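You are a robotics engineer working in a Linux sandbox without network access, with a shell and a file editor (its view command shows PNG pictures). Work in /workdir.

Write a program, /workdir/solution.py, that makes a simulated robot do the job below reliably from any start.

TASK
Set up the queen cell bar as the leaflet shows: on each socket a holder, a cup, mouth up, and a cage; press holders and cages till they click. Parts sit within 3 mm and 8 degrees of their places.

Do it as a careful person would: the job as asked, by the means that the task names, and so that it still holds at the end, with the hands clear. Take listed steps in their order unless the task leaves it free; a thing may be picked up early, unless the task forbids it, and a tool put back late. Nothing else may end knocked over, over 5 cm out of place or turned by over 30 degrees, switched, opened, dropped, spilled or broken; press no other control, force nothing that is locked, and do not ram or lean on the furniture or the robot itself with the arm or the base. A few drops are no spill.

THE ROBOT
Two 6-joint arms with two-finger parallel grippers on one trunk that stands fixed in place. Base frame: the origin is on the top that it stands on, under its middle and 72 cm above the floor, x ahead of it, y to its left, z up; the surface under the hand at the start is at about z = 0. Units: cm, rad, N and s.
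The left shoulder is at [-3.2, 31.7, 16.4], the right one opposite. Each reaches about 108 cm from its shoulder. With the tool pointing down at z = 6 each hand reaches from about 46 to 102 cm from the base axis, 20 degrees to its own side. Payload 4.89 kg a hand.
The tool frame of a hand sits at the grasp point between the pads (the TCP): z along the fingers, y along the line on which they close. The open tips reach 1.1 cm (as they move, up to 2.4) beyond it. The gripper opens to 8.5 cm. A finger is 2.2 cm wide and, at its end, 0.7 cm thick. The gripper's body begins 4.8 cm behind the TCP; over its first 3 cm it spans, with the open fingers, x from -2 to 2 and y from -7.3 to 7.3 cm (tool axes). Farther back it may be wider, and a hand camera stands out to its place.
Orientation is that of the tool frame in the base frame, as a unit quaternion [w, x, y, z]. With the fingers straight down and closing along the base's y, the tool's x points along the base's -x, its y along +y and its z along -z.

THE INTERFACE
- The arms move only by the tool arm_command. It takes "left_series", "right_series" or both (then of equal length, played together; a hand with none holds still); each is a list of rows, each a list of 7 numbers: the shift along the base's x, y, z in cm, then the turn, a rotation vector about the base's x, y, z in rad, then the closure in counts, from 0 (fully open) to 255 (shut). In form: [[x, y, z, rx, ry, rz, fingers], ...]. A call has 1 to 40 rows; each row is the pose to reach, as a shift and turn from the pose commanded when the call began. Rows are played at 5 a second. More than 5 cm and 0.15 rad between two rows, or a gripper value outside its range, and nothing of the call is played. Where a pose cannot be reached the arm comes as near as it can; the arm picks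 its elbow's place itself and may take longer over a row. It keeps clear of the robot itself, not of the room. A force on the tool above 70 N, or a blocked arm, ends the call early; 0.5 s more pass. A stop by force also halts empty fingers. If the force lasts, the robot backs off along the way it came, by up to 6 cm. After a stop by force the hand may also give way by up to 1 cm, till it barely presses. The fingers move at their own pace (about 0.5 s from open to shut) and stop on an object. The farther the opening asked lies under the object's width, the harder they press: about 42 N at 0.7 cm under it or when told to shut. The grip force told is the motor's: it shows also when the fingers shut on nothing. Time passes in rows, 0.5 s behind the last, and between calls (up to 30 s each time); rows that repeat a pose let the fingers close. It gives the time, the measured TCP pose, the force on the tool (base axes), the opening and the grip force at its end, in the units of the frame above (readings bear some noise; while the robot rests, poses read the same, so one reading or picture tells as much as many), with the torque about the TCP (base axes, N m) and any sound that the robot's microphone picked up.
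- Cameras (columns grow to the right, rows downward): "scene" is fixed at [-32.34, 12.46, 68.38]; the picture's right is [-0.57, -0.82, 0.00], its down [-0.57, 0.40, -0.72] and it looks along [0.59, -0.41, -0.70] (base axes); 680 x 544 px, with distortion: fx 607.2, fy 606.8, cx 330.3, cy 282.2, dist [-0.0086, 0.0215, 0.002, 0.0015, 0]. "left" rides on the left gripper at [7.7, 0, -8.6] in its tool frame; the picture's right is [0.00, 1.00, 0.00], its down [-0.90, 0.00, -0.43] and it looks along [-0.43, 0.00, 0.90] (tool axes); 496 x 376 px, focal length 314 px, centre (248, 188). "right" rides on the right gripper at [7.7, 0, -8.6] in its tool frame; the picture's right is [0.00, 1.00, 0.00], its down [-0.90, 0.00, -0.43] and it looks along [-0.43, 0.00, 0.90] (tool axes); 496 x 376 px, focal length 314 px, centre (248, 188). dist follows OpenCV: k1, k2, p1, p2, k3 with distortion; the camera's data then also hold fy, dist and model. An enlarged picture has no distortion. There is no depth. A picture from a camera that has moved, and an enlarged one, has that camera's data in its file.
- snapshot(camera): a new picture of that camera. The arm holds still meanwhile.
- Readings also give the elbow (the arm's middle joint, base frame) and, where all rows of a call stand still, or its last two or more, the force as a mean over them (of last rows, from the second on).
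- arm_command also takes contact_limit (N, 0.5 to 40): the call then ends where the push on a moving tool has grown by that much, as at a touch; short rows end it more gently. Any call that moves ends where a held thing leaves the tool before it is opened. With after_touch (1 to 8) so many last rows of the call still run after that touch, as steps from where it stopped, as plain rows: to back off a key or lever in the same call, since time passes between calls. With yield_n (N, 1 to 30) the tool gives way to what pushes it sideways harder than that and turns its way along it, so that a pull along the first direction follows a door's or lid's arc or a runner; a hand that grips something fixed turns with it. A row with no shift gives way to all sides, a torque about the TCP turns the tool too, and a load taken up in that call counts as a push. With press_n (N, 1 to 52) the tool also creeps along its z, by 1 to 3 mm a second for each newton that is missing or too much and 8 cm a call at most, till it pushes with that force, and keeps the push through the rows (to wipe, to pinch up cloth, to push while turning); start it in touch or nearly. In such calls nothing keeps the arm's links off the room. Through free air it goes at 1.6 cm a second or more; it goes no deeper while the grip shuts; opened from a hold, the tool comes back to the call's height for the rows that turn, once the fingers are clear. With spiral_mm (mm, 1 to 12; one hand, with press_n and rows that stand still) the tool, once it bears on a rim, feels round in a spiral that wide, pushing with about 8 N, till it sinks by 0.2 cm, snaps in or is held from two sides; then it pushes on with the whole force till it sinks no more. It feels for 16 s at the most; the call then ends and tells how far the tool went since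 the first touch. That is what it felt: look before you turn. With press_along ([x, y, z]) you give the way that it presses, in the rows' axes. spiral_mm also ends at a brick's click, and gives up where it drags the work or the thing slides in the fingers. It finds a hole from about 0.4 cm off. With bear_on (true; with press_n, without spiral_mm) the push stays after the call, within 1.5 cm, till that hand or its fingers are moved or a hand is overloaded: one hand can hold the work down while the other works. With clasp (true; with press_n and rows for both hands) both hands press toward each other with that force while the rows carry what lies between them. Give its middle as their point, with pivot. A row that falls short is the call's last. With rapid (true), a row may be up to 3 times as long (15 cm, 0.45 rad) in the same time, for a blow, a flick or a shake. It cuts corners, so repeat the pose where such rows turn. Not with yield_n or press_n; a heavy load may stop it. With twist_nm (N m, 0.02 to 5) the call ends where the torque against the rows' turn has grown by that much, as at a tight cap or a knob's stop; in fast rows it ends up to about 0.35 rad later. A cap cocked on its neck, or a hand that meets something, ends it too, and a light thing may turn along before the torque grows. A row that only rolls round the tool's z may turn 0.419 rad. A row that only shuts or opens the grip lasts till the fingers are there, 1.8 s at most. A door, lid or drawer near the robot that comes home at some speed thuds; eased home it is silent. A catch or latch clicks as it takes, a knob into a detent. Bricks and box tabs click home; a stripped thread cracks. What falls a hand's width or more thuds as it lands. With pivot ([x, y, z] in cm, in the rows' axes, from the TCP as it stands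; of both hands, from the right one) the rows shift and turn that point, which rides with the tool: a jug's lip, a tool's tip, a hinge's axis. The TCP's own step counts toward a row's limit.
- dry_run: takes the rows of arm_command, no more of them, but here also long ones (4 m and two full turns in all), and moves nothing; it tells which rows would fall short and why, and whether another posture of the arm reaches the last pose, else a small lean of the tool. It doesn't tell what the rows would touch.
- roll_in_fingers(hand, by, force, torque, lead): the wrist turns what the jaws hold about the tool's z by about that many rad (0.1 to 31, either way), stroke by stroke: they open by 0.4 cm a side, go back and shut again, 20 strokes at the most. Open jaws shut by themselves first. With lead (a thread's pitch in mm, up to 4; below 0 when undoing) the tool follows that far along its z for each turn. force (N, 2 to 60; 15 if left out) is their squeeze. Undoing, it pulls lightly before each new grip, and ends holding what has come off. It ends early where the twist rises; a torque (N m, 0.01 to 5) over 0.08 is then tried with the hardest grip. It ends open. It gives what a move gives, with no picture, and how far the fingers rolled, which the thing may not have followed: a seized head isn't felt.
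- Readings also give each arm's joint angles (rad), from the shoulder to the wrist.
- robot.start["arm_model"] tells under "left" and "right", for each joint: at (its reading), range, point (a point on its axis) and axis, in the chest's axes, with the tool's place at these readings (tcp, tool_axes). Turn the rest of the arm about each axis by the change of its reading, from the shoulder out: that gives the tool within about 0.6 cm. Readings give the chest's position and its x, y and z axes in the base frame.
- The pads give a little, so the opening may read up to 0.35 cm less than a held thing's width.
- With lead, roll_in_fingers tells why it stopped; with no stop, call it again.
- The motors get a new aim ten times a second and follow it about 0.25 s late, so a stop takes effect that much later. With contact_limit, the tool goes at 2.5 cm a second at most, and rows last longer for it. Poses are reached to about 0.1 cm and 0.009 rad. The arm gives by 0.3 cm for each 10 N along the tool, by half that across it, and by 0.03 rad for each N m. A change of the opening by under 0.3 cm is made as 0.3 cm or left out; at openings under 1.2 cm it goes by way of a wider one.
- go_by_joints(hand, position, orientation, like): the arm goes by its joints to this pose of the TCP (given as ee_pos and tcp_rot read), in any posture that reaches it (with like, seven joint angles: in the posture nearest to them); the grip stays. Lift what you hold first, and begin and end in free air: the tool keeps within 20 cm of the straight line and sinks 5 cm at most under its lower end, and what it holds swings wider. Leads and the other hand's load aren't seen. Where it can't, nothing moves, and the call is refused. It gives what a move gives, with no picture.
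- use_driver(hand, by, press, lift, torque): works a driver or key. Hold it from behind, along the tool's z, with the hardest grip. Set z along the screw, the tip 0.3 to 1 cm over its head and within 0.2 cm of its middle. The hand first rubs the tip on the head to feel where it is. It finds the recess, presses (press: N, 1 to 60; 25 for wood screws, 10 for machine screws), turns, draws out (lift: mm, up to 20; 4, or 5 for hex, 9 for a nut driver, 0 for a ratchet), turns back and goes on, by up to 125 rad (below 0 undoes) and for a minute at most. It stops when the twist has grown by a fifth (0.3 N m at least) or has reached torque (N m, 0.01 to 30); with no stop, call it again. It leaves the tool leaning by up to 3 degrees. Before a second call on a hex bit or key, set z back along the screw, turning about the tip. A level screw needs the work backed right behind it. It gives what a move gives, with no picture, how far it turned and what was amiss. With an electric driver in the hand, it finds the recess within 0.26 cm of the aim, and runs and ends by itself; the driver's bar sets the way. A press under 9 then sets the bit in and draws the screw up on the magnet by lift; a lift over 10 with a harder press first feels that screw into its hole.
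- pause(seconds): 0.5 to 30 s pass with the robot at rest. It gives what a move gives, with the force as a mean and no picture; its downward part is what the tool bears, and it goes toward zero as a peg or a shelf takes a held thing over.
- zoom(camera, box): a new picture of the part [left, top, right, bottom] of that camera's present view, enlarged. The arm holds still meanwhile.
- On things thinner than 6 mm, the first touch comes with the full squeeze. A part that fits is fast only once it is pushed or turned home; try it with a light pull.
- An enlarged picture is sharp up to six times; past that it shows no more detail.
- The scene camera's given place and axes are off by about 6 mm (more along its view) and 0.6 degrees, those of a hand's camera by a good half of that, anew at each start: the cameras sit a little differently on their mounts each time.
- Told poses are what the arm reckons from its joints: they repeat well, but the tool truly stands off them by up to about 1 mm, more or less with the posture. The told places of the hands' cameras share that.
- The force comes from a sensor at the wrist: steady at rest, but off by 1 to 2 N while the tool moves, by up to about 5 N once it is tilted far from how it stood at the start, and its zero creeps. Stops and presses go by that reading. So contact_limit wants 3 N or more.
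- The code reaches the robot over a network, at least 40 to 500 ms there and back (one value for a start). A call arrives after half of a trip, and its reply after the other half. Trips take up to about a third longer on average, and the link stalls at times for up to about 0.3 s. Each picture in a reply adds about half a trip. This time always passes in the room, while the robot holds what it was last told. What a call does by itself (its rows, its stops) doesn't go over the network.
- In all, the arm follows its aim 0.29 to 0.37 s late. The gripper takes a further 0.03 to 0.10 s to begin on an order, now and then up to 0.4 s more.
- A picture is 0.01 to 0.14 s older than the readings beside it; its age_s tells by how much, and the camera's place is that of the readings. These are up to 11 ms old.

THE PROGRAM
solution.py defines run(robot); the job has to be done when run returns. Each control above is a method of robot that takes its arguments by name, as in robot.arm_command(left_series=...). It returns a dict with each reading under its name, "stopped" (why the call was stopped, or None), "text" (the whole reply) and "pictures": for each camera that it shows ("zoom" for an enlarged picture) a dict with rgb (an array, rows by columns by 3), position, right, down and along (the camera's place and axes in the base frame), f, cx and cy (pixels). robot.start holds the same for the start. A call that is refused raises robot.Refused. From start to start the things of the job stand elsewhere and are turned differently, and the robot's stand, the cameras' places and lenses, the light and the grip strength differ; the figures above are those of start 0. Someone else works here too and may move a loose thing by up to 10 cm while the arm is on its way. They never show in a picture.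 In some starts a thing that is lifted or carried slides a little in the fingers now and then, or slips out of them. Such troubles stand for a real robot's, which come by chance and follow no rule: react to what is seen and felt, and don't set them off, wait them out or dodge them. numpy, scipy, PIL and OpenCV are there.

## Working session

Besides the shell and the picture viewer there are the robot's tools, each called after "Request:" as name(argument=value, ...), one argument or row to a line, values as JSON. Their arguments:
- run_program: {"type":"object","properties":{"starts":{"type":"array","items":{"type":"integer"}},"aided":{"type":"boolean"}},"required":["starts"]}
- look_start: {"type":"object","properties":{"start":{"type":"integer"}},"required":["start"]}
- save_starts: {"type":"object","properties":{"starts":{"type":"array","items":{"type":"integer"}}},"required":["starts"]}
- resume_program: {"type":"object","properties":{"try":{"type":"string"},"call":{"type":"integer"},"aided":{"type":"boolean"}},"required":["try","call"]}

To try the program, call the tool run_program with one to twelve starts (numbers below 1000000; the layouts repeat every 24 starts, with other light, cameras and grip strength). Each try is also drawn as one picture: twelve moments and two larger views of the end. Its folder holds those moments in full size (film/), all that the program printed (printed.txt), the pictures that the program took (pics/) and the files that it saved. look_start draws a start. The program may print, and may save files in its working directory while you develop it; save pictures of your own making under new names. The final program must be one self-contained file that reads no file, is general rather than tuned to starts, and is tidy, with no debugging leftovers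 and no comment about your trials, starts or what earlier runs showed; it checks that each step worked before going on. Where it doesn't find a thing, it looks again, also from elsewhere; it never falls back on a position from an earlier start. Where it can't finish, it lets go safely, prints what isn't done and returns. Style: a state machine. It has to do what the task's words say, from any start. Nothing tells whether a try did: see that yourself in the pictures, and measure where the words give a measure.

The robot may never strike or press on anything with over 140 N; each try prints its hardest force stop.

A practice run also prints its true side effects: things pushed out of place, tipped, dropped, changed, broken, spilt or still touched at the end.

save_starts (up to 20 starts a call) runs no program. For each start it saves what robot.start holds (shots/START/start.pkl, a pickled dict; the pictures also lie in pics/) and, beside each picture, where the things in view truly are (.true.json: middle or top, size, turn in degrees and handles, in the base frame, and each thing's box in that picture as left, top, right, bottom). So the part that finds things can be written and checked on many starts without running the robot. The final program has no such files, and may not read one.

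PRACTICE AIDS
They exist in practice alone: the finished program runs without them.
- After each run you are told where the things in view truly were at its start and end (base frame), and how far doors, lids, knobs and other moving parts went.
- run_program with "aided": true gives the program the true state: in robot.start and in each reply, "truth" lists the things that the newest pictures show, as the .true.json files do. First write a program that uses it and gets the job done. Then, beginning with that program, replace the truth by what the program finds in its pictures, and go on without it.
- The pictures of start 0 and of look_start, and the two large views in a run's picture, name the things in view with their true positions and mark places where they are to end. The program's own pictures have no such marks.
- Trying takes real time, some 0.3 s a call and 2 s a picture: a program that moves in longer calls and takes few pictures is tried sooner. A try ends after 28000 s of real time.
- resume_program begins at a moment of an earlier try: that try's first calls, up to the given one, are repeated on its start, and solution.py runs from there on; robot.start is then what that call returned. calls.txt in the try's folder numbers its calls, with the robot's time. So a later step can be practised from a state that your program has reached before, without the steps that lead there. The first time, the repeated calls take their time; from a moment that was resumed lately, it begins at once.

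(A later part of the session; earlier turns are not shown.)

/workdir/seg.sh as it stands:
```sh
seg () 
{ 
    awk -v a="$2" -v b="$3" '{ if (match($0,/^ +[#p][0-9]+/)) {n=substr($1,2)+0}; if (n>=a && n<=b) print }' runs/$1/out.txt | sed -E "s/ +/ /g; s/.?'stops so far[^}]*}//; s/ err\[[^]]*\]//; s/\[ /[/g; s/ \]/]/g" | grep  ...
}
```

```bash
cd /workdir && . ./seg.sh; grep -l thud runs/*/out.txt; seg 013_start23 42 52 250; seg 013_start1 259 264; seg 014_start20 39 42;  seg 014_start20 53 55; grep -n "70 N" runs/013_start{7,8}/out.txt | awk -F: '!s[$1]++' | cut -c1-400; seg 014_start4 51 80 | grep -v spiral | cut -c1-110
```

```text
runs/010_start3/out.txt
 #42 l n11 at[32.38 -15.7 3.01] F[0.2 0. 0.1] w3.31/0 
 #43 l n1 at[32.38 -15.69 3.02] F[-0.1 0. 0.6] w1.8/23 low[32.39 -15.69 0.01] 
 TRUE ref holder d[0.01 -0.01 -0.01] tilt 0 yaw -5.0
 #45 l n4 at[32.37 -15.66 8.01] F[0. -0.3 -0.4] w1.8/24 low[32.37 -15.63 5.] 
ALIGN t=66 #45 [0, 0, 0, 0] loose 11 
 #46 l n8 at[14.51 -9.25 8.62] F[0.3 -0.2 -0.3] w1.01/0 low[14.53 -9.25 5.61] {'stopped': 'stopped in row 8 (left hand): the held thing left the tool; the commanded pose is now the measured one'}
ALIGN was interrupted: stopped in row 8 (left hand): the held thing left the tool; the commanded pose is now the measured one
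RECOVER t=68 #46 [0, 0, 0, 0] loose 11 
RELEASE t=68 #46 [0, 0, 0, 0] loose 11 
 #47 l n1 at[14.53 -9.27 8.63] F[0.2 -0.3 -0.1] w2.81/0 
 #48 l n5 at[14.54 -9.25 14.64] F[0.1 -0.2 0.] w2.81/0 
VERIFY t=72 #48 [0, 0, 0, 0] loose 11 
 p49 fit_part holder [13.72 -8.89 3.19] [-0. 0.03 1.] found 0.54 d[-0.23 0. -1.51] 1.8deg
 TRUE seated0 holder d[-4.55 9.59 -3.7] tilt 0 yaw 8.0
 #50 l n5 at[8.6 -13.81 20.68] F[-0.7 -0.9 0.5] w8.51/0 
 p51 bar True [20.2 -15.19] -44.89
 p52 fit_part holder [13.81 -8.78 3.34] [-0.01 0.01 1.] found 0.35 d[-0.01 0.06 -1.36] 0.5deg
 TRUE seated0 holder d[-4.42 9.54 -3.7] tilt 0 yaw 8.0
 #259 r n10 at[31.17 1.11 39.24] F[0. -0.3 0.1] w8.53/0 
 p261 find_part holder [15.59 -21.65 0.9] [0.78 0.62 0.] found 0.16
 p262 find_part holder [55.41 -8.51 0.9] [0.05 1. 0.] found 0.34
 p263 find_part holder [10.89 -13.91 0.9] [0. 1. 0.] found 0.20
 p264 find_part holder [2.84 29.35 1.] [0. 0. 1.] found 0.10
 #39 l n10 at[32.77 23.52 2.99] F[-0.5 -1.1 0.6] w3.29/0 
 #40 l n1 at[32.77 23.52 3.] F[0.4 -0.8 0.7] w1.75/30 low[32.78 23.53 0.01] 
 p41 fit_held holder [32.81 23.53 1.] [0. -0. 1.] found 0.83 d[-0. -0. -0.05] 0.0deg
 TRUE ref holder d[-0.01 -0.03 -0.04] tilt 0 yaw 99.0
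 #42 l n4 at[32.74 23.52 8.] F[0. -0.1 -0.1] w1.47/17 low[32.77 23.54 5.01] 
ALIGN t=71 #42 [0, 0, 0, 0] loose 11 
 #53 l n15 at[40.46 12.95 3.07] F[0.9 0.2 0.1] w1.47/17 low[40.45 12.96 0.08] 
 #54 l n1 at[40.46 12.95 3.07] F[0.6 0. 0.2] w3.25/0 low[40.45 12.96 0.08] 
 #55 l n4 at[40.45 12.97 8.03] F[0.7 0.1 0.] w3.25/0 
APPROACH t=96 #55 [0, 0, 0, 0] loose 12 left holder[17.33 -3.46 1.] [0. 0. 1.] tilt 0 cost 0.8 sock 0 fails 0
runs/013_start7/out.txt:85:    #73 l n1 at[28.5   8.94  8.16] err[-0.01 -0.01  0.14] F[-0.6  0.5  2.1] w0.65/0  {'stopped': 'stopped in row 2 (left hand): the force on the tool passed its limit at 70 N (the readings are from after the stop); the commanded pose is now the mea', 'heard': 'snap', 'stops so far': '1, the hardest at 70 N'}
runs/013_start8/out.txt:95:    #86 l n1 at[ 20.91 -16.03   8.21] err[ 0.03 -0.01  0.11] F[-0.5  0.1  2. ] w0.72/0  {'stopped': 'stopped in row 2 (left hand): the force on the tool passed its limit at 70 N (the readings are from after the stop); the commanded pose is now the mea', 'heard': 'snap', 'stops so far': '1, the hardest at 70 N'}
 #51 l n1 at[20.78 -16.08 7.34] F[0.4 0.4 1.8] w1.77/24 low[20.81 -16.05 4.32] 
 #52 l n1 at[20.8 -16.07 7.32] F[0. 2.2 7.4] w1.77/24 low[20.82 -16.03 4.3] 
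 #53 l n1 at[20.83 -16.02 7.26] F[0. 3.6 8.2] w1.77/24 low[20.86 -15.98 4.24] 
 #54 l n1 at[20.82 -16.02 7.22] F[1.6 3.7 10.7] w1.77/24 low[20.85 -15.98 4.2] 
 #55 l n1 at[20.81 -16.03 7.22] F[3. 1.5 2.3] w1.77/24 low[20.84 -15.99 4.2] 
RELEASE t=95 #55 [0, 0, 0, 0] loose 11 
 #56 l n1 at[20.72 -16.05 7.09] F[0.3 -0.4 -0.4] w2.79/0 
 #57 l n5 at[20.78 -15.96 13.15] F[0.3 -0.6 -0.6] w2.79/0 
VERIFY t=98 #57 [0, 0, 0, 0] loose 11 
 p58 fit_part holder [20.89 -15.91 5.34] [-0.01 -0. 1.] found 0.92 d[0. -0.03 0.64] 0.4deg
 TRUE seated0 holder d[-0.08 -0.12 0.5] tilt 0 yaw -76.0
PUSH_HOME t=98 #58 [0, 0, 0, 0] loose 11 
 #59 l n3 at[20.89 -15.93 10.63] F[0.3 -0.6 -0.5] w0.78/0 
 #60 l n13 at[20.88 -15.9 8.6] F[0.3 -0.3 0.1] w0.78/0 {'stopped': 'touch'}
 #61 l n1 at[20.88 -15.92 8.58] F[-0.6 2.1 10.8] w0.78/1 
 #62 l n1 at[20.9 -15.9 8.22] F[0. 1.4 13.8] w0.78/0 {'heard': 'snap'}
 #63 l n1 at[20.9 -15.89 8.23] F[0.7 -1.6 5.] w0.78/0 
 #64 l n1 at[20.9 -15.89 8.24] F[0.4 0.4 0.8] w0.78/0 
 #65 l n4 at[20.8 -15.79 13.08] F[0.5 0.4 -1.1] w3.29/0 
VERIFY t=110 #65 [0, 0, 0, 0] loose 11 
 p66 fit_part holder [20.89 -15.9 4.99] [-0. -0. 1.] found 0.90 d[0. -0.02 0.29] 0.2deg
 TRUE seated0 holder d[-0.08 -0.12 0.1] tilt 0 yaw -76.0
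PUSH_HOME t=110 #66 [0, 0, 0, 0] loose 11 
 #67 l n3 at[20.93 -15.89 10.6] F[0.3 -0.1 0.5] w0.78/0 
 #68 l n13 at[20.85 -15.95 8.22] F[0.1 0.5 2.9] w0.78/0 
 #69 l n1 at[20.88 -15.97 8.17] F[-0.7 2.6 13.4] w0.78/0 
 #70 l n1 at[20.91 -15.98 8.05] F[0.1 3.8 21.5] w0.37/5 
 #71 l n1 at[20.92 -15.97 8.03] F[-2.5 4.3 32.9] w0.31/6 
 #72 l n1 at[20.92 -15.97 8.03] F[-3.1 6.3 43.5] w0.31/6 
 #73 l n1 at[20.91 -15.97 8.02] F[-1.6 8.7 50.6] w0.31/6 
 #74 l n1 at[20.92 -15.96 8.01] F[-3.2 6.6 55.4] w0.31/6 
 #75 l n1 at[20.91 -15.95 8.01] F[-1. 5.2 56.3] w0.31/6 
 #76 l n1 at[20.9 -15.95 8.01] F[-1.1 5.2 58.7] w0.31/6 
 #77 l n1 at[20.88 -15.91 8.06] F[2.1 -4.4 19.8] w0.25/5 
 #78 l n1 at[20.77 -15.66 8.09] F[0. 0.3 -0.7] w0.65/0 {'stopped': 'stopped in row 2 (left hand): the held thi
 #79 l n4 at[20.85 -15.84 13.17] F[0.3 -0.2 -0.3] w3.32/0 
VERIFY t=132 #79 [0, 0, 0, 0] loose 11 
 p80 fit_part holder [20.89 -15.88 4.8] [0. 0. 1.] found 0.95 d[0. -0. 0.1] 0.3deg
 TRUE seated0 holder d[0.02 -0.02 0.] tilt 0 yaw -76.0
APPROACH t=132 #80 [1, 0, 0, 0] loose 11 left holder[17.24 -4.24 1.] [0. 0. 1.] tilt 0 cost 0.6 sock 1 fails 0
```

```bash
cd /workdir && wc src/* && cat mk.sh ed.py && cat src/00_head.py src/10_room.py
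```

```text
  170   840  6377 src/00_head.py
  308  1945 15718 src/10_room.py
  254  1693 12721 src/20_plan.py
  399  2491 20995 src/30_vision.py
  137   729  7006 src/40_hand.py
  506  2491 23959 src/50_job.py
 1774 10189 86776 total
#!/bin/sh
cd /workdir; if [ "$1" = final ]; then cat src/*.py > solution.py; else cat src/*.py dbg.py $@ > solution.py; fi; python3 -m py_compile solution.py; date
def rep(f,*pairs):
    import glob
    f=glob.glob(f'/workdir/src/{f}*')[0];s=open(f).read()
    for a,b in zip(pairs[::2],pairs[1::2]):
        assert s.count(a)==1,(f,s.count(a),a)
        s=s.replace(a,b)
    open(f,'w').write(s)
def redef(f,name,new):
    """replace a def (by name) with new text"""
    import glob,ast
    f=glob.glob(f'/workdir/src/{f}*')[0];s=open(f).read();L=s.split('\n')
    n=[x for x in ast.walk(ast.parse(s)) if isinstance(x,(ast.FunctionDef,ast.ClassDef)) and x.name==name];assert len(n)==1,name
    L[n[0].lineno-1:n[0].end_lineno]=new.strip('\n').split('\n');open(f,'w').write('\n'.join(L))
def add(f,new):
    import glob
    open(glob.glob(f'/workdir/src/{f}*')[0],'a').write(new)
"""Sets up a queen cell bar: a holder on every socket, then the cups, then the cages.

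The hand cameras find the things by their colours and measure them by fitting
their outlines. A model of the arms and the bench picks a hand, a grip and a
clear way for each part. A state machine (class Job) runs and checks the steps.
Lengths are in cm, angles in rad, forces in N; a pose is a 4 x 4 matrix.
"""
from copy import copy
from dataclasses import dataclass, replace
from enum import Enum, auto

import cv2
import numpy as np
from scipy.optimize import least_squares
from scipy.spatial.transform import Rotation

UP = np.array([0.0, 0.0, 1.0])


# ------------------------------------------------------------------ the things

@dataclass(frozen=True)
class Kind:
    """A kind of part: a tube whose axis points up once it is mounted."""
    name: str
    radius: float
    length: float
    bore: float     # radius of its mouth
    bevel: float    # of the edge at its lower end
    seat: float     # height of its lower end when it is home
    entry: float    # ... when it comes level with what is on the socket
    caught: float   # ... when that guides it
    bare: float     # length of its lower end that the fingers have to leave free
    squeeze: float  # how far under its width the fingers are told to close
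    press: float    # hardest push that the grip passes on; zero if it doesn't click


HOLDER = Kind("holder", radius=0.9, length=2.0, bore=0.63, bevel=0.0,
              seat=3.7, entry=4.5, caught=4.7, bare=0.55, squeeze=0.8, press=10.0)
CUP = Kind("cup", radius=0.6, length=1.6, bore=0.475, bevel=0.13,
           seat=5.0, entry=5.7, caught=5.4, bare=0.7, squeeze=0.3, press=0.0)
CAGE = Kind("cage", radius=1.35, length=6.6, bore=1.1, bevel=0.0,
            seat=2.9, entry=6.6, caught=5.56, bare=2.2, squeeze=0.8, press=36.0)
STEPS = (HOLDER, CUP, CAGE)
MOST_FAILURES = 6  # with one part, before it is left

SOCKETS = (-9.0, -3.0, 3.0, 9.0)  # along the bar, from its middle
BAR_HALF_WIDTH, BAR_TOP = 1.4, 2.6
PLATE_HALF_LENGTH, PLATE_TOP, PEG_TOP = 1.59, 2.88, 4.5
CRADLE = (17.6, 4.0, 1.2)  # half length, half width, height
BAR_BLOCKS = (  # middle along the bar, half length, half width, height
    (0.0, *CRADLE), (0.0, 17.0, 1.4, 2.9),
    (-12.8, 1.9, 2.5, 3.0), (12.8, 1.9, 2.5, 3.0),
    (-14.4, 0.5, 1.4, 7.2), (14.4, 0.5, 1.4, 7.2))
BENCH = (-56.0, -33.0), (56.0, 44.0)  # the bench that the cradle is screwed to, in the bar's frame
WALL_BEHIND_BAR = 50.0
LEAFLET_HALF_WIDTH, LEAFLET_DEPTH, LEAFLET_HEIGHT = 21.0, 19.3, 26.5
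LEAFLET_SLOPE = np.radians(62)


@dataclass(eq=False)
class Part:
    """A part: its middle and its axis, which points to the end that goes on top."""
    kind: Kind
    centre: np.ndarray
    axis: np.ndarray
    known: bool = False  # whether it has been seen which end is which
    looks: int = 0       # how often that has been tried
    failures: float = 0

    def along(self, height):
        """The point of the axis that lies so far from the lower end."""
        return self.centre + np.multiply.outer(height - self.kind.length / 2, self.axis)

    def ring(self, height, radius, angles, toward=(0.48, 0.6, 0.64)):
        """Points around the axis; the angles count from the side that faces the given way."""
        side = unit(np.cross(self.axis, toward))
        return self.along(height) + radius * swing(np.cross(side, self.axis), side, angles)

    def hull(self, margin=0.0):
        angles = np.linspace(0, 2 * np.pi, 16, endpoint=False)
        return np.vstack([self.ring(height, self.kind.radius + margin, angles)
                          for height in (-margin, self.kind.length + margin)])

    def moved(self, pose):
        return replace(self, centre=place(pose, self.centre), axis=pose[:3, :3] @ self.axis)

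    def span(self, jaws=(0.0, 1.0, 0.0)):
        """Its width between jaws that close along this line."""
        return self.kind.length if abs(self.axis @ jaws) > 0.7 else 2 * self.kind.radius

    @property
    def lying(self):
        return abs(self.axis[2]) < 0.7


# -------------------------------------------------------------------- geometry

def norm(vectors):
    return np.sqrt(dot(vectors, vectors))


def dot(a, b):
    return np.einsum("...i,...i->...", a, b)


def unit(vectors):
    return vectors / np.maximum(norm(vectors), 1e-9)[..., None]


def level(yaw):
    """The level unit vector with this bearing."""
    return np.stack([np.cos(yaw), np.sin(yaw), np.zeros_like(yaw)], -1)


def bearing(vector):
    return np.arctan2(vector[..., 1], vector[..., 0])


def swing(first, second, angle):
    """The vector that has turned by this angle from the first toward the second."""
    angle = np.asarray(angle)[..., None]
    return np.cos(angle) * first + np.sin(angle) * second


def make_pose(axes, position):
    shape = np.broadcast_shapes(np.shape(axes)[:-2], np.shape(position)[:-1])
    pose = np.tile(np.eye(4), shape + (1, 1))
    pose[..., :3, :3], pose[..., :3, 3] = axes, position
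    return pose


def flat_pose(x, y, yaw):
    return make_pose(Rotation.from_rotvec(yaw * UP).as_matrix(), [x, y, 0.0])


def small_pose(shift_and_turn):
    return make_pose(Rotation.from_rotvec(shift_and_turn[3:]).as_matrix(), shift_and_turn[:3])


def shifted(pose, shift):
    return make_pose(pose[..., :3, :3], pose[..., :3, 3] + shift)


def place(pose, points):
    """Points that are given in the frame of a pose, in the frame around it."""
    return np.asarray(points) @ pose[:3, :3].T + pose[:3, 3]


def local(pose, points):
    return (points - pose[:3, 3]) @ pose[:3, :3]


def difference(poses, origin):
    """Shifts and rotation vectors that lead from the origin to the poses."""
    turn = Rotation.from_matrix(poses[..., :3, :3] @ origin[:3, :3].T).as_rotvec()
    return np.concatenate([poses[..., :3, 3] - origin[:3, 3], turn], -1)


def tool_axes(yaw, tilt):
    """A tool whose jaws close level. Its camera is on the side of the bearing
    yaw, and the fingers swing from straight down toward that side by tilt."""
    side = level(np.asarray(yaw, float))
    x, z = swing(side, UP, tilt), swing(-UP, side, tilt)
    return np.stack([x, np.cross(z, x), z], -1)


def grid(*values):
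    """Every combination of the values, one in each row."""
    return np.stack(np.meshgrid(*values, indexing="ij"), -1).reshape(-1, len(values)).astype(float)


# ------------------------------------------------------- the arms and the room

UPPER_ARM, FOREARM, SIDE_OFFSET, WRIST_LINK, WRIST_TO_TCP = 42.5, 39.2, 13.4, 10.0, 24.2
PAD_HALF_WIDTH, PAD_TIP, PAD_LENGTH = 1.1, 2.42, 3.75
FULL_OPENING = 8.52
TRAVEL_FLOOR = 3.0  # on their way the hands stay above whatever lies about
LEVERS = np.array([70.0, 70.0, 50.0, 28.0, 26.0, 10.0])  # cm that a rad of each joint moves the hand


class Arm:
    """Kinematics of an arm, for the posture with the elbow up and the wrist ahead."""

    def __init__(self, name, start):
        model = start["arm_model"][name]
        self.name, self.side = name, 1.0 if name == "left" else -1.0
        self.base = np.add(model["point"][0], start["chest position"])
        self.limits = np.delete(model["range"], 2, 0) + [0.08, -0.08]
        self.limits[2, 0] = 0.35
        self.limits[4] = 0.35, np.pi - 0.35
        self.joints = np.delete(start[name + "_joint angles"], 2)
        self.shunned = np.zeros((0, 6))  # postures in which something has failed

    def shun(self, pose):
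        self.shunned = np.vstack([self.shunned, np.nan_to_num(self.solve(pose))])[-12:]

    def from_shunned(self, joints):
        return norm((joints[..., None, :] - self.shunned) * LEVERS)

    def skeleton(self, joints):
        """Inward direction, elbow, forearm's end, wrist direction and tool pose."""
        turn, lift, bend, pitch, lean, roll = np.moveaxis(joints, -1, 0)
        ahead = level(-self.side * turn)
        inward = self.side * np.cross(ahead, UP)
        elbow = self.base + UPPER_ARM * swing(UP, ahead, lift)
        end = elbow + FOREARM * swing(UP, ahead, lift + bend)
        link = swing(ahead, -UP, lift + bend - pitch)
        z = swing(inward, swing(-UP, -ahead, lift + bend - pitch), lean)
        x = swing(-link, self.side * np.cross(z, link), roll)
        tcp = end + SIDE_OFFSET * inward + WRIST_LINK * link + WRIST_TO_TCP * z
        return inward, elbow, end, link, make_pose(np.stack([x, np.cross(z, x), z], -1), tcp)

    def forward(self, joints):
        return self.skeleton(joints)[-1]

    def solve(self, poses):
        """Joint angles for tool poses; NaN where a pose is out of reach."""
        x, z = poses[..., :3, 0], poses[..., :3, 2]
        wrist = poses[..., :3, 3] - WRIST_TO_TCP * z - self.base
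        with np.errstate(invalid="ignore"):
            heading = bearing(wrist) + self.side * np.arcsin(SIDE_OFFSET / norm(wrist[..., :2]))
            ahead = level(heading)
            lean = np.arccos(self.side * dot(z, np.cross(ahead, UP)))
            droop = np.arctan2(-dot(z, ahead), -z[..., 2])
            link = swing(ahead, -UP, droop)
            end = wrist - WRIST_LINK * link
            out, high = dot(end, ahead), end[..., 2]
            bend = np.arccos((out ** 2 + high ** 2 - UPPER_ARM ** 2 - FOREARM ** 2)
                             / (2 * UPPER_ARM * FOREARM))
        lift = np.arctan2(out, high) - np.arctan2(FOREARM * np.sin(bend),
                                                  UPPER_ARM + FOREARM * np.cos(bend))
        roll = np.arctan2(self.side * dot(x, np.cross(z, link)), -dot(x, link))
        joints = np.stack([-self.side * heading, lift, bend, lift + bend - droop, lean, roll], -1)
        allowed = ((joints > self.limits[:, 0]) & (joints < self.limits[:, 1])).all(-1)
        return np.where(allowed[..., None], joints, np.nan)

    def limbs(self, joints):
        """Capsules (end, end, radius): shoulder, upper arm, elbow, forearm, three wrist joints."""
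        inward, elbow, end, link, tool = self.skeleton(joints)
        side, wrist = SIDE_OFFSET * inward, end + SIDE_OFFSET * inward + WRIST_LINK * link
        return [(self.base + 0 * inward, self.base + 16 * inward, 6.6),
                (self.base + side, elbow + side, 5.2),
                (elbow - inward, elbow + 16 * inward, 6.8),
                (elbow, end, 4.6),
                (end - 3 * inward, end + side, 4.6),
                (end + side - 3.5 * link, wrist, 4.6),
                (wrist - 3.5 * tool[..., :3, 2], wrist + 9 * tool[..., :3, 2], 4.4)]


def pad_tip(opening):
    """How far the pads reach beyond the TCP."""
    return PAD_TIP - 0.1 * (opening / 2 - 0.6) ** 2


def hand_balls(opening):
    """Balls (x, y, z, radius in the tool frame) that fill the gripper and its camera."""
    half, tip = opening / 2, pad_tip(opening)
    finger = [(x, half + 0.35, tip - back, 0.35)
              for x in (-0.75, 0.0, 0.75) for back in (0.35, 1.1, 1.9, 2.8)]
    finger += [(0.0, half + 0.75, tip - back, 0.65) for back in (1.15, 2.1, 3.1)]
    finger += [(x, y, z, 0.9) for x in (-0.7, 0.7) for y, z in (
        (half + 0.9, tip - 4.3), (half + 2.4, tip - 5.0), (half / 2 + 4.3, tip - 7.2),
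        (6.1, tip - 9.4))]
    finger += [(0.0, half / 2 + 0.8, -4.6, 1.9), (0.0, 2.2, -7.6, 2.2), (0.0, 2.8, -10.8, 1.3),
               (2.4, 1.4, -10.8, 1.3), (-4.3, 0.9, -9.3, 1.5), (-4.3, 0.9, -11.0, 1.5)]
    middle = [(0.0, 0.0, -12.6, 4.0), (5.5, 0.0, -11.3, 1.2), (8.3, 0.0, -9.85, 2.2)]
    return np.vstack([finger, np.multiply(finger, (1, -1, 1, 1)), middle])


def part_balls(part):
    inset = min(part.kind.radius, part.kind.length / 2)
    centres = part.along(np.linspace(inset, part.kind.length - inset, 4))
    return np.column_stack([centres, np.full(4, 1.2 * part.kind.radius)])


def to_capsule(points, start, end, radius):
    start = np.asarray(start)[..., None, :]
    span = np.asarray(end)[..., None, :] - start
    share = np.clip(dot(points - start, span) / dot(span, span), 0, 1)
    return norm(points - start - share[..., None] * span) - radius


def to_corner(*excesses):
    """Distance to a body, from how far a point is beyond each of its square-set faces."""
    excess = np.stack(np.broadcast_arrays(*excesses), -1)
    return norm(np.maximum(excess, 0)) + np.minimum(excess.max(-1), 0)


def to_column(points, foot, radius, height):
    return to_corner(norm(points[..., :2] - foot[:2]) - radius, points[..., 2] - height)


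def to_part(points, part):
    offset = points - part.centre
    height = offset @ part.axis
    return to_corner(norm(offset - height[..., None] * part.axis) - part.kind.radius,
                     abs(height) - part.kind.length / 2)


def overlap(part, other):
    return to_part(part.centre, other) < 0.3


def stopovers(arm, ends):
    """Yields postures that a way between two ends may lead through, the likeliest first."""
    chance, poses = np.random.default_rng(0), arm.forward(ends)
    yield ends[1]
    for rise in (4, 9, 16, 28):
        yield from arm.solve(shifted(poses, rise * UP))
    for spread in np.linspace(0.2, 0.9, 90):
        shift = chance.uniform(3, 16) * (UP + chance.normal(0, 0.7, 3))
        yield from arm.solve(shifted(poses, shift))
        between = ends[0] + chance.random(6) * (ends[1] - ends[0]) - (0, spread / 2, 0, 0, 0, 0)
        yield np.clip(between + chance.normal(0, spread, 6), *arm.limits.T)


class Room:
    """What is known of the bench, and how much room it leaves the arms."""

    def __init__(self, arms):
        self.arms = arms
        self.bar = None      # pose: x along the bar, y toward the wall
        self.leaflet = None  # pose: the middle of its lower edge, y toward its back
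        self.bulky = []      # (foot, radius, height) of other things on the bench
        self.loose = []
        self.mounted = [0] * len(SOCKETS)  # how many parts each socket has
        self.unfinished = set()            # sockets with one more part, which isn't home

    def socket(self, index, height=0.0):
        return place(self.bar, [SOCKETS[index], 0.0, height])

    def around_socket(self, index):
        return place(self.bar, grid(SOCKETS[index] + np.array([-4.8, 4.8]), (-1.8, 1.8), [BAR_TOP]))

    def sockets_for(self, kind):
        return [index for index, count in enumerate(self.mounted)
                if count == STEPS.index(kind) and index not in self.unfinished]

    def seated(self, index, kind):
        return Part(kind, self.socket(index, kind.seat + kind.length / 2), UP, known=True)

    def mounted_parts(self):
        return [self.seated(index, kind) for index, count in enumerate(self.mounted)
                for kind in STEPS[:count + (index in self.unfinished)]]

    def missing(self, kind):
        """How many parts of this kind are neither mounted nor known to lie about."""
        return len(SOCKETS) - sum(part.kind is kind and part.failures < MOST_FAILURES
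                                  for part in self.loose + self.mounted_parts())

    def on_bench(self, points):
        spots = local(self.bar, points)[..., :2]
        return ((spots > BENCH[0]) & (spots < BENCH[1])).all(-1)

    def bar_corners(self, margin):
        return [place(self.bar, grid(*[(-half - margin, half + margin) for half in (length, width)],
                                     (0, height)) + (middle, 0, 0))
                for middle, length, width, height in BAR_BLOCKS + ((0.0, 10.0, 0.6, PEG_TOP),)]

    def floors(self, point):
        """The heights at which a part near this point may rest."""
        along, across, _ = abs(local(self.bar, point))
        return [0.0] + [height for length, width, height in (CRADLE, (14.0, BAR_HALF_WIDTH, BAR_TOP))
                        if along < length + 0.5 and across < width + 0.5]

    def other(self, arm):
        return next(each for each in self.arms if each is not arm)

    def to_furniture(self, points):
        """Room between points and the large fixed things, less a margin for each."""
        x, y, z = np.moveaxis(points, -1, 0)
        gaps = [to_column(points, np.zeros(2), 5.0, 4.5) - 1.1,
                to_column(points, np.zeros(2), 4.6, 9.0) - 0.6,
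                to_corner(abs(x) - 7.6, abs(y) - 2.7, abs(z - 10.0) - 1.2) - 0.7,
                to_corner(np.hypot(x + 7.0, y) - 3.7, abs(z - 10.5) - 1.7) - 0.7,
                to_capsule(points, (-0.8, 0.0, 11.0), (-19.0, 0.0, 102.0), 2.0) - 1.0]
        for arm in self.arms:
            gaps += [to_column(points, arm.base, 8.3, 6.8) - 2.0,
                     to_column(points, arm.base, 6.3, 23.0) - 1.9]
        if self.leaflet is not None:
            across, back, _ = np.moveaxis(local(self.leaflet, points), -1, 0)
            face = z * np.cos(LEAFLET_SLOPE) - back * np.sin(LEAFLET_SLOPE)
            profile = np.maximum(np.maximum(face, back - LEAFLET_DEPTH), z - LEAFLET_HEIGHT)
            gaps.append(to_corner(abs(across) - LEAFLET_HALF_WIDTH, profile) - 1.2)
        if self.bar is not None:
            gaps.append(WALL_BEHIND_BAR - local(self.bar, points)[..., 1])
        gaps += [to_column(points, *thing) - 1.5 for thing in self.bulky]
        return np.min(gaps, 0)

    def to_work(self, points, skip=None):
        """Room between points and the bar and the parts; skip is a part or a socket's index."""
        gaps = [to_part(points, part) - 0.25 for part in self.loose if part is not skip]
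        if self.bar is not None:
            x, y, z = np.moveaxis(local(self.bar, points), -1, 0)
            gaps += [to_corner(abs(x - middle) - length, abs(y) - width, z - height) - 0.25
                     for middle, length, width, height in BAR_BLOCKS]
            for index, count in enumerate(self.mounted):
                count += index in self.unfinished
                if index != skip:
                    top = STEPS[count - 1].seat + STEPS[count - 1].length if count else PEG_TOP
                    radius = CAGE.radius if count == len(STEPS) else 1.1
                    gaps.append(to_column(points, self.socket(index), radius, top) - 0.25)
        return np.min(gaps, 0) if gaps else np.full(points.shape[:-1], np.inf)

    def clearance(self, arm, joints, opening, held=None, skip=None, floor=0.0):
        """Least room around an arm in each posture; below zero it may touch something."""
        joints = np.atleast_2d(joints)
        result = np.full(len(joints), -np.inf)
        reached = ~np.isnan(joints[:, 0])
        if not reached.any():
            return result
        tool, limbs = arm.forward(joints[reached]), arm.limbs(joints[reached])
        balls = hand_balls(opening)
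        if held is not None:
            balls = np.vstack([balls, part_balls(held)])
        groups = [(balls[:, :3] @ tool[:, :3, :3].swapaxes(1, 2) + tool[:, None, :3, 3], balls[:, 3])]
        for (start, end, radius), count in zip(limbs[:0:-1], (4, 4, 4, 8, 4, 7)):
            groups.append((np.linspace(end, start, count, axis=1), np.full(count, radius)))
        points = np.concatenate([group[0] for group in groups], 1)[:, :-2]
        radii = np.concatenate([group[1] for group in groups])[:-2]
        gaps = self.to_furniture(points)
        other = self.other(arm)
        other_limbs, other_tool = other.limbs(other.joints), other.forward(other.joints)
        other_limbs.append((place(other_tool, [0, 0, -4]), place(other_tool, [2, 0, -10]), 8.5))
        for limb in other_limbs:
            gaps = np.minimum(gaps, to_capsule(points, *limb) - 2.2)
        hand, wrist = len(balls), len(balls) + 8
        for limb, count in zip(limbs, (wrist, wrist, wrist, hand)):
            gaps[:, :count] = np.minimum(gaps[:, :count], to_capsule(points[:, :count], *limb) - 2.0)
        low = points[..., 2] - radii < 13.0
        gaps[low] = np.minimum(gaps[low], self.to_work(points[low], skip))
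        to_floor = np.where(radii > 1.0, points[..., 2] - 0.5, np.inf)
        gaps = np.minimum(gaps, points[..., 2] - floor if floor else to_floor)
        result[reached] = (gaps - radii).min(1)
        return result

    def in_sight(self, eyes, targets, arm=None, joints=None):
        """Whether nothing large is between eyes and targets, with the arm in these postures."""
        shares = np.linspace(0, 1, 17)[:, None] ** 1.4
        points = (1 - shares) * targets[..., None, :] + shares * eyes[..., None, :]
        gaps = self.to_furniture(points)
        for each in self.arms:
            for limb in each.limbs(joints if each is arm else each.joints)[:4]:
                gaps = np.minimum(gaps, to_capsule(points, *limb) - 0.5)
        return (gaps > 0).all(-1)

    def route(self, arm, goal, opening, held=None):
        """A clear way to the goal, as closely spaced joint angles, or None."""
        def room_at(joints):
            return self.clearance(arm, joints, opening, held, floor=TRAVEL_FLOOR)

        def stretch(start, end):
            return np.linspace(start, end, int(norm((end - start) * LEVERS) / 1.2) + 2)

        def is_clear(way):
            need = (room_at_ends - 0.25 + 0.08 * norm((way[:, None] - ends) * LEVERS)).min(1)
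            return (arm.from_shunned(way) >= keep_off).all() and all(
                (room_at(way[::step]) >= np.minimum(need[::step], 1.5)).all() for step in (6, 1))

        def extended(tree, stop):
            nearest = sorted(tree, key=lambda path: norm((path[-1] - stop) * LEVERS))[:3]
            return next((path + [stop] for path in sorted(nearest, key=len)
                         if is_clear(stretch(path[-1], stop))), None)

        ends = np.array([arm.joints, goal])
        room_at_ends = np.clip(room_at(ends), -2.0, 0.7)
        keep_off = np.minimum(arm.from_shunned(ends).min(0), 3.0) - 0.05
        trees = [[[end]] for end in ends]
        for stop in stopovers(arm, ends):
            if is_clear(stop[None]):
                paths = [extended(tree, stop) for tree in trees]
                if all(paths):
                    stops = paths[0] + paths[1][-2::-1]
                    return np.vstack([stretch(a, b) for a, b in zip(stops, stops[1:])])
                for tree, path in zip(trees, paths):
                    tree += [path] if path else []
        return None
```

```bash
cd /workdir && cat src/20_plan.py
```

```text
# ------------------------------------------------------------- choosing a grip

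HOVER = 5.0          # the hand looks at a part from so far before its grip
OVER_SOCKET = 1.0    # and at a socket with the part so far above what is on it
LEANS = np.radians([-58, 46])  # how the tool may be tilted while it mounts a part


@dataclass
class Grip:
    """A way to take a loose part, and where the part then goes."""
    arm: Arm
    part: Part
    pose: np.ndarray = None
    approach: np.ndarray = None  # from the grip to the pose that the hand comes from
    opening: float = FULL_OPENING
    cost: float = 0.0
    socket: int = None           # None: the part is put down again, for a better grip
    target: np.ndarray = None


def pad_cover(part, poses):
    """Where along a part's axis the pads begin, and how much of it they cover."""
    heights = np.linspace(0, part.kind.length, 67)
    points = (part.along(heights) - poses[:, None, :3, 3]) @ poses[:, :3, :3]
    inside = ((abs(points[..., 0]) < PAD_HALF_WIDTH) & (points[..., 2] < PAD_TIP)
              & (points[..., 2] > PAD_TIP - PAD_LENGTH))
    return heights[inside.argmax(1)], inside.sum(1) * heights[1]


def under_tcp(axes, opening):
    """How far the pads reach below the TCP."""
    return PAD_HALF_WIDTH * abs(axes[:, 2, 0]) - pad_tip(opening) * axes[:, 2, 2]


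def grip_poses(part, by_ends=False):
    """Tool poses that have the part between the pads; their tilts; which hold it by a pad's edge."""
    kind = part.kind
    if part.lying:
        stations = [0.0] if by_ends else (kind.length / 2 - 0.2) * np.linspace(-1, 1, 11)
        yaw, tilt, station = grid(bearing(part.axis) + by_ends * np.pi / 2 + np.array([0, np.pi]),
                                  np.radians([-30, -15, 0, 15, 33, 39, 45, 51, 57, 62]), stations).T
        axes = tool_axes(yaw, tilt)
        span = part.span(axes[0, :, 1])
        position = (part.centre + station[:, None] * part.axis - (pad_tip(span) - 0.45) * axes[..., 2]
                    + np.clip(tilt, -0.6, 0.6)[:, None] * axes[..., 0])
        position[:, 2] = part.centre[2] - kind.radius + 0.22 + under_tcp(axes, span)
        return make_pose(axes, position), tilt, np.zeros_like(tilt)
    yaw, tilt, edge = grid(np.radians(np.arange(0, 360, 15)),
                           np.radians([-36, -27, -18, -9, 0, 12, 25, 35, 45]), [0, -1, 1]).T
    axes = tool_axes(yaw, tilt)
    crossing = np.where(edge, 0.6 * edge, -np.clip(1.45 * tilt, -1.05, 1.05))
    height = max(kind.bare, kind.length - 2.8) + 0.05 + 0.1 * abs(tilt) - kind.length / 2
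    position = part.centre + height[:, None] * UP - crossing[:, None] * axes[..., 0] - PAD_TIP * axes[..., 2]
    return make_pose(axes, position), tilt, abs(edge)


def lean_of(axis):
    """The tilt at which a tool holds upright a part that has this axis in its frame."""
    return np.arctan2(axis[..., 0], -axis[..., 2])


def tightness(clearance):
    """A cost that grows as room runs out."""
    return np.where(clearance > 0, 1.2 * np.maximum(1.5 - clearance, 0) ** 2, np.inf)


def travel(arm, joints, start=None):
    start = arm.joints if start is None else start
    return np.nan_to_num(abs(joints - start).max(-1), nan=np.inf, posinf=np.inf)


def reluctance(arm, joints):
    """A cost for postures like those in which something has failed."""
    return np.nan_to_num(2.5 * np.exp(-(arm.from_shunned(joints) / 7.0) ** 2).sum(-1))


def clear_grips(room, arm, part, poses, costs):
    """The best of these poses that the arm has room for, as grips, the cheapest first."""
    grips = []
    joints = arm.solve(poses)
    costs = costs + 0.2 * travel(arm, joints) + reluctance(arm, joints)
    for batch in np.array_split(np.argsort(costs), len(costs) // 40 + 1):
        if not len(batch) or any(grip.cost + 1.0 < costs[batch[0]] for grip in grips):
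            break
        for slack, extra in ((1.5, 0.0), (0.9, 1.0), (0.55, 2.5)):
            opening = part.span(poses[0, :3, 1]) + slack
            free = batch[room.clearance(arm, joints[batch], opening, skip=part) > 0]
            for backward in (0.0, 1.0):
                approach = UP - backward * poses[free, :3, 2]
                approach *= HOVER / approach[:, 2:]
                gaps = [room.clearance(arm, arm.solve(shifted(poses[free], share * approach)),
                                       opening, skip=part) for share in (0.0, 0.4, 1.0)]
                totals = costs[free] + extra + 0.3 * backward + tightness(np.min(gaps, 0))
                grips += [Grip(arm, part, pose, way, opening, total)
                          for pose, way, total in zip(poses[free], approach, totals) if total < np.inf]
    return sorted(grips, key=lambda grip: grip.cost)


def holding_poses(held, axes, point):
    """Tool poses with these axes that bring the held part's lower end to the point."""
    return make_pose(axes, point - axes @ held.along(0.0))


def best_mounting(room, arm, held, sockets, start=None):
    """Cost, socket and tool pose of the best way to mount a held part."""
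    kind = held.kind
    turns = np.radians([0, -15, 15, -30, 30, -45, 45])
    side, turn = grid([-np.pi / 2, np.pi / 2], turns).T
    axes = tool_axes(bearing(room.bar[:3, 0]) + side + turn, lean_of(held.axis) + 0 * turn)
    best = np.inf, None, None
    for socket in sockets:
        poses = holding_poses(held, axes, room.socket(socket, kind.seat))
        rises = (-0.3, kind.entry - kind.seat + OVER_SOCKET, HOVER + 1.0)
        joints = [arm.solve(shifted(poses, rise * UP)) for rise in rises]
        gap = room.clearance(arm, np.vstack(joints), 2 * kind.radius + 1.0, skip=socket)
        cost = (tightness(gap.reshape(3, -1).min(0)) + 1.5 * abs(turn)
                + 0.2 * travel(arm, joints[0], start) + reluctance(arm, joints[1]))
        if cost.min() < best[0] - 0.5:
            best = cost.min(), socket, poses[cost.argmin()]
    return best


def direct_grip(room, arm, part, sockets):
    """The best grip in which this arm can take the part straight to a socket, or None."""
    if part.lying and not part.known:
        return None
    kind = part.kind
    poses, _, by_edge = grip_poses(part)
    begin, cover = pad_cover(part, poses)
    lean = lean_of(part.axis @ poses[:, :3, :3])
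    wanted = min(kind.length - kind.bare - 0.1, 2.1)
    usable = ((lean > LEANS[0]) & (lean < LEANS[1])
              & (begin > kind.bare - 0.1) & (cover > 0.7 * wanted))
    if not part.lying:
        costs = 3.0 * abs(lean) + 1.0 * np.maximum(lean, 0)
    elif kind is CAGE:
        costs = 3.0 * abs(lean + np.pi / 4) + 0.5 * abs(begin - kind.length / 2)
    else:
        costs = 6.0 * abs(lean) + 3.0 * abs(begin - kind.bare - 0.1)
    best, tried = None, {}
    for grip in clear_grips(room, arm, part, poses[usable], (costs + 1.5 * by_edge)[usable]):
        if best is not None and grip.cost + 0.3 > best.cost or len(tried) > 8:
            break
        held = part.moved(np.linalg.inv(grip.pose))
        key = round(float(lean_of(held.axis)), 2)
        if key not in tried:
            tried[key] = cost, socket, target = best_mounting(room, arm, held, sockets, arm.solve(grip.pose))
            if socket is not None and (best is None or grip.cost + cost < best.cost):
                best = replace(grip, cost=grip.cost + cost, socket=socket, target=target)
    return best


def resting_poses(held, axes, spot):
    """Tool poses with these axes that put the held part down on the bench at the spot."""
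    centre, axis = axes @ held.centre, axes @ held.axis
    slope = np.minimum(abs(axis[:, 2]), 1.0)
    under_part = held.kind.length / 2 * slope + held.kind.radius * np.sqrt(1 - slope ** 2) - centre[:, 2]
    position = spot - centre
    position[:, 2] = np.maximum(under_part + 0.03, under_tcp(axes, held.span()) + 0.2)
    return make_pose(axes, position)


def resting_places(room, arm, held, tilt, near):
    """Yields tool poses that put a held part down in the open, the nearest first."""
    spots = place(room.bar, grid(np.arange(-30, 31, 6), np.arange(-20, 21, 4), [0]))
    space = np.minimum(room.to_work(spots + UP), room.to_furniture(spots + UP) - 3.0)
    order = np.argsort(norm(spots - near) - 4.0 * np.minimum(space, 8.0))
    yaws = np.radians(np.arange(0, 360, 30))
    for spot in spots[order[space[order] > 4.5]][:14]:
        poses = resting_poses(held, tool_axes(yaws, tilt + 0 * yaws), spot)
        joints = [arm.solve(shifted(poses, rise * UP)) for rise in (0.0, HOVER)]
        gap = room.clearance(arm, np.vstack(joints), held.span() + 1.5)
        yield from poses[(gap.reshape(2, -1).min(0) > 0.3) & (reluctance(arm, joints[1]) < 1.0)]


def relay_grip(room, arm, part, sockets):
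    """A grip and a place to put the part down such that it can be mounted from there, or None."""
    overturned = not part.lying and part.axis[2] < 0
    grips = []
    for by_ends in {False, part.lying}:
        poses, tilts, by_edge = grip_poses(part, by_ends)
        begin, cover = pad_cover(part, poses)
        usable = (cover > min(0.35 * part.kind.length, 1.4)) & (tilts < -0.5 if overturned else True)
        costs = (2.0 * abs(tilts) + 1.5 * (by_edge + by_ends)
                 + 0.5 * abs(begin + cover / 2 - part.kind.length / 2))
        grips += clear_grips(room, arm, part, poses[usable], costs[usable])
    if not grips:
        return None
    grip = min(grips, key=lambda each: each.cost)
    held = replace(part.moved(np.linalg.inv(grip.pose)), known=True)
    tilt = lean_of(grip.pose[2, :3]) + overturned * np.pi / 2
    later = copy(room)
    later.loose = [each for each in room.loose if each is not part]
    plans = []
    for count, target in enumerate(resting_places(later, arm, held, tilt, part.centre)):
        for taker in room.arms if count > 20 else [arm]:
            sequel = with_other_at_rest(later, taker, direct_grip, held.moved(target), sockets)
            if sequel is not None:
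                plans.append(replace(grip, cost=grip.cost + sequel.cost, target=target))
        if plans and count >= 11 or count > 60:
            break
    return min(plans, key=lambda plan: plan.cost, default=None)


def best_grip(room, working_arm, parts, sockets):
    """The grip to go on with: straight to a socket, else to a better place, else to make room."""
    neighbours = [other for other in room.loose if other not in parts and other.failures < 3
                  and any(to_part(part.centre, other) < 6.0 for part in parts)]
    for planner, choice in ((direct_grip, parts), (relay_grip, parts), (relay_grip, neighbours)):
        grips = [with_other_at_rest(room, arm, planner, part, sockets)
                 for part in choice for arm in room.arms]
        if any(grips):
            return min(filter(None, grips), key=lambda grip: (
                grip.cost + 2.0 * grip.part.failures + 1.0 * (grip.arm is not working_arm)))
    return None


def rest_posture(room, arm):
    """Raised, and turned outward as far as the wall allows, so that the shoulder is out of the way."""
    turns = np.arange(0.7, -2.65, -0.05)
    postures = np.array([(turn, -0.2, 0.95, 0.75, np.pi / 2, 0.0) for turn in turns])
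    if room.bar is None:
        return np.r_[arm.joints[0], postures[0, 1:]]
    _, _, end, link, _ = arm.skeleton(postures)
    free = local(room.bar, end + WRIST_LINK * link)[:, 1] < WALL_BEHIND_BAR - 10.0
    return postures[-1 if free.all() else max(free.argmin() - 1, 0)]


def with_other_at_rest(room, arm, planner, *arguments):
    """Plans for an arm as if the other one had already made way."""
    other = room.other(arm)
    joints, other.joints = other.joints, rest_posture(room, other)
    try:
        return planner(room, arm, *arguments)
    finally:
        other.joints = joints


def viewing_posture(room, arm, mount, target, distance, directions, tolerance):
    """Cost and joint angles of a view of the target from about one of these directions."""
    yaw, tilt = grid(np.radians(np.arange(0, 360, 15)), np.radians(np.arange(-30, 76, 10))).T
    axes = tool_axes(yaw, tilt)
    poses = make_pose(axes, target - axes @ place(mount, (0.0, -0.12 * distance, distance)))
    eyes, joints = (poses @ mount)[:, :3, 3], arm.solve(poses)
    off = np.arccos(np.minimum(unit(eyes - target) @ np.transpose(directions), 1)).min(1) / tolerance
    usable = (off < 1) & room.in_sight(eyes, target, arm, joints)
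    if not usable.any():
        return np.inf, None
    gap = np.minimum(*(room.clearance(arm, joints[usable], opening, floor=TRAVEL_FLOOR)
                       for opening in (2.0, FULL_OPENING)))
    cost = tightness(gap - 0.5) + travel(arm, joints[usable]) + reluctance(arm, joints[usable]) + 1.5 * off[usable]
    return cost.min(), joints[usable][cost.argmin()]
```

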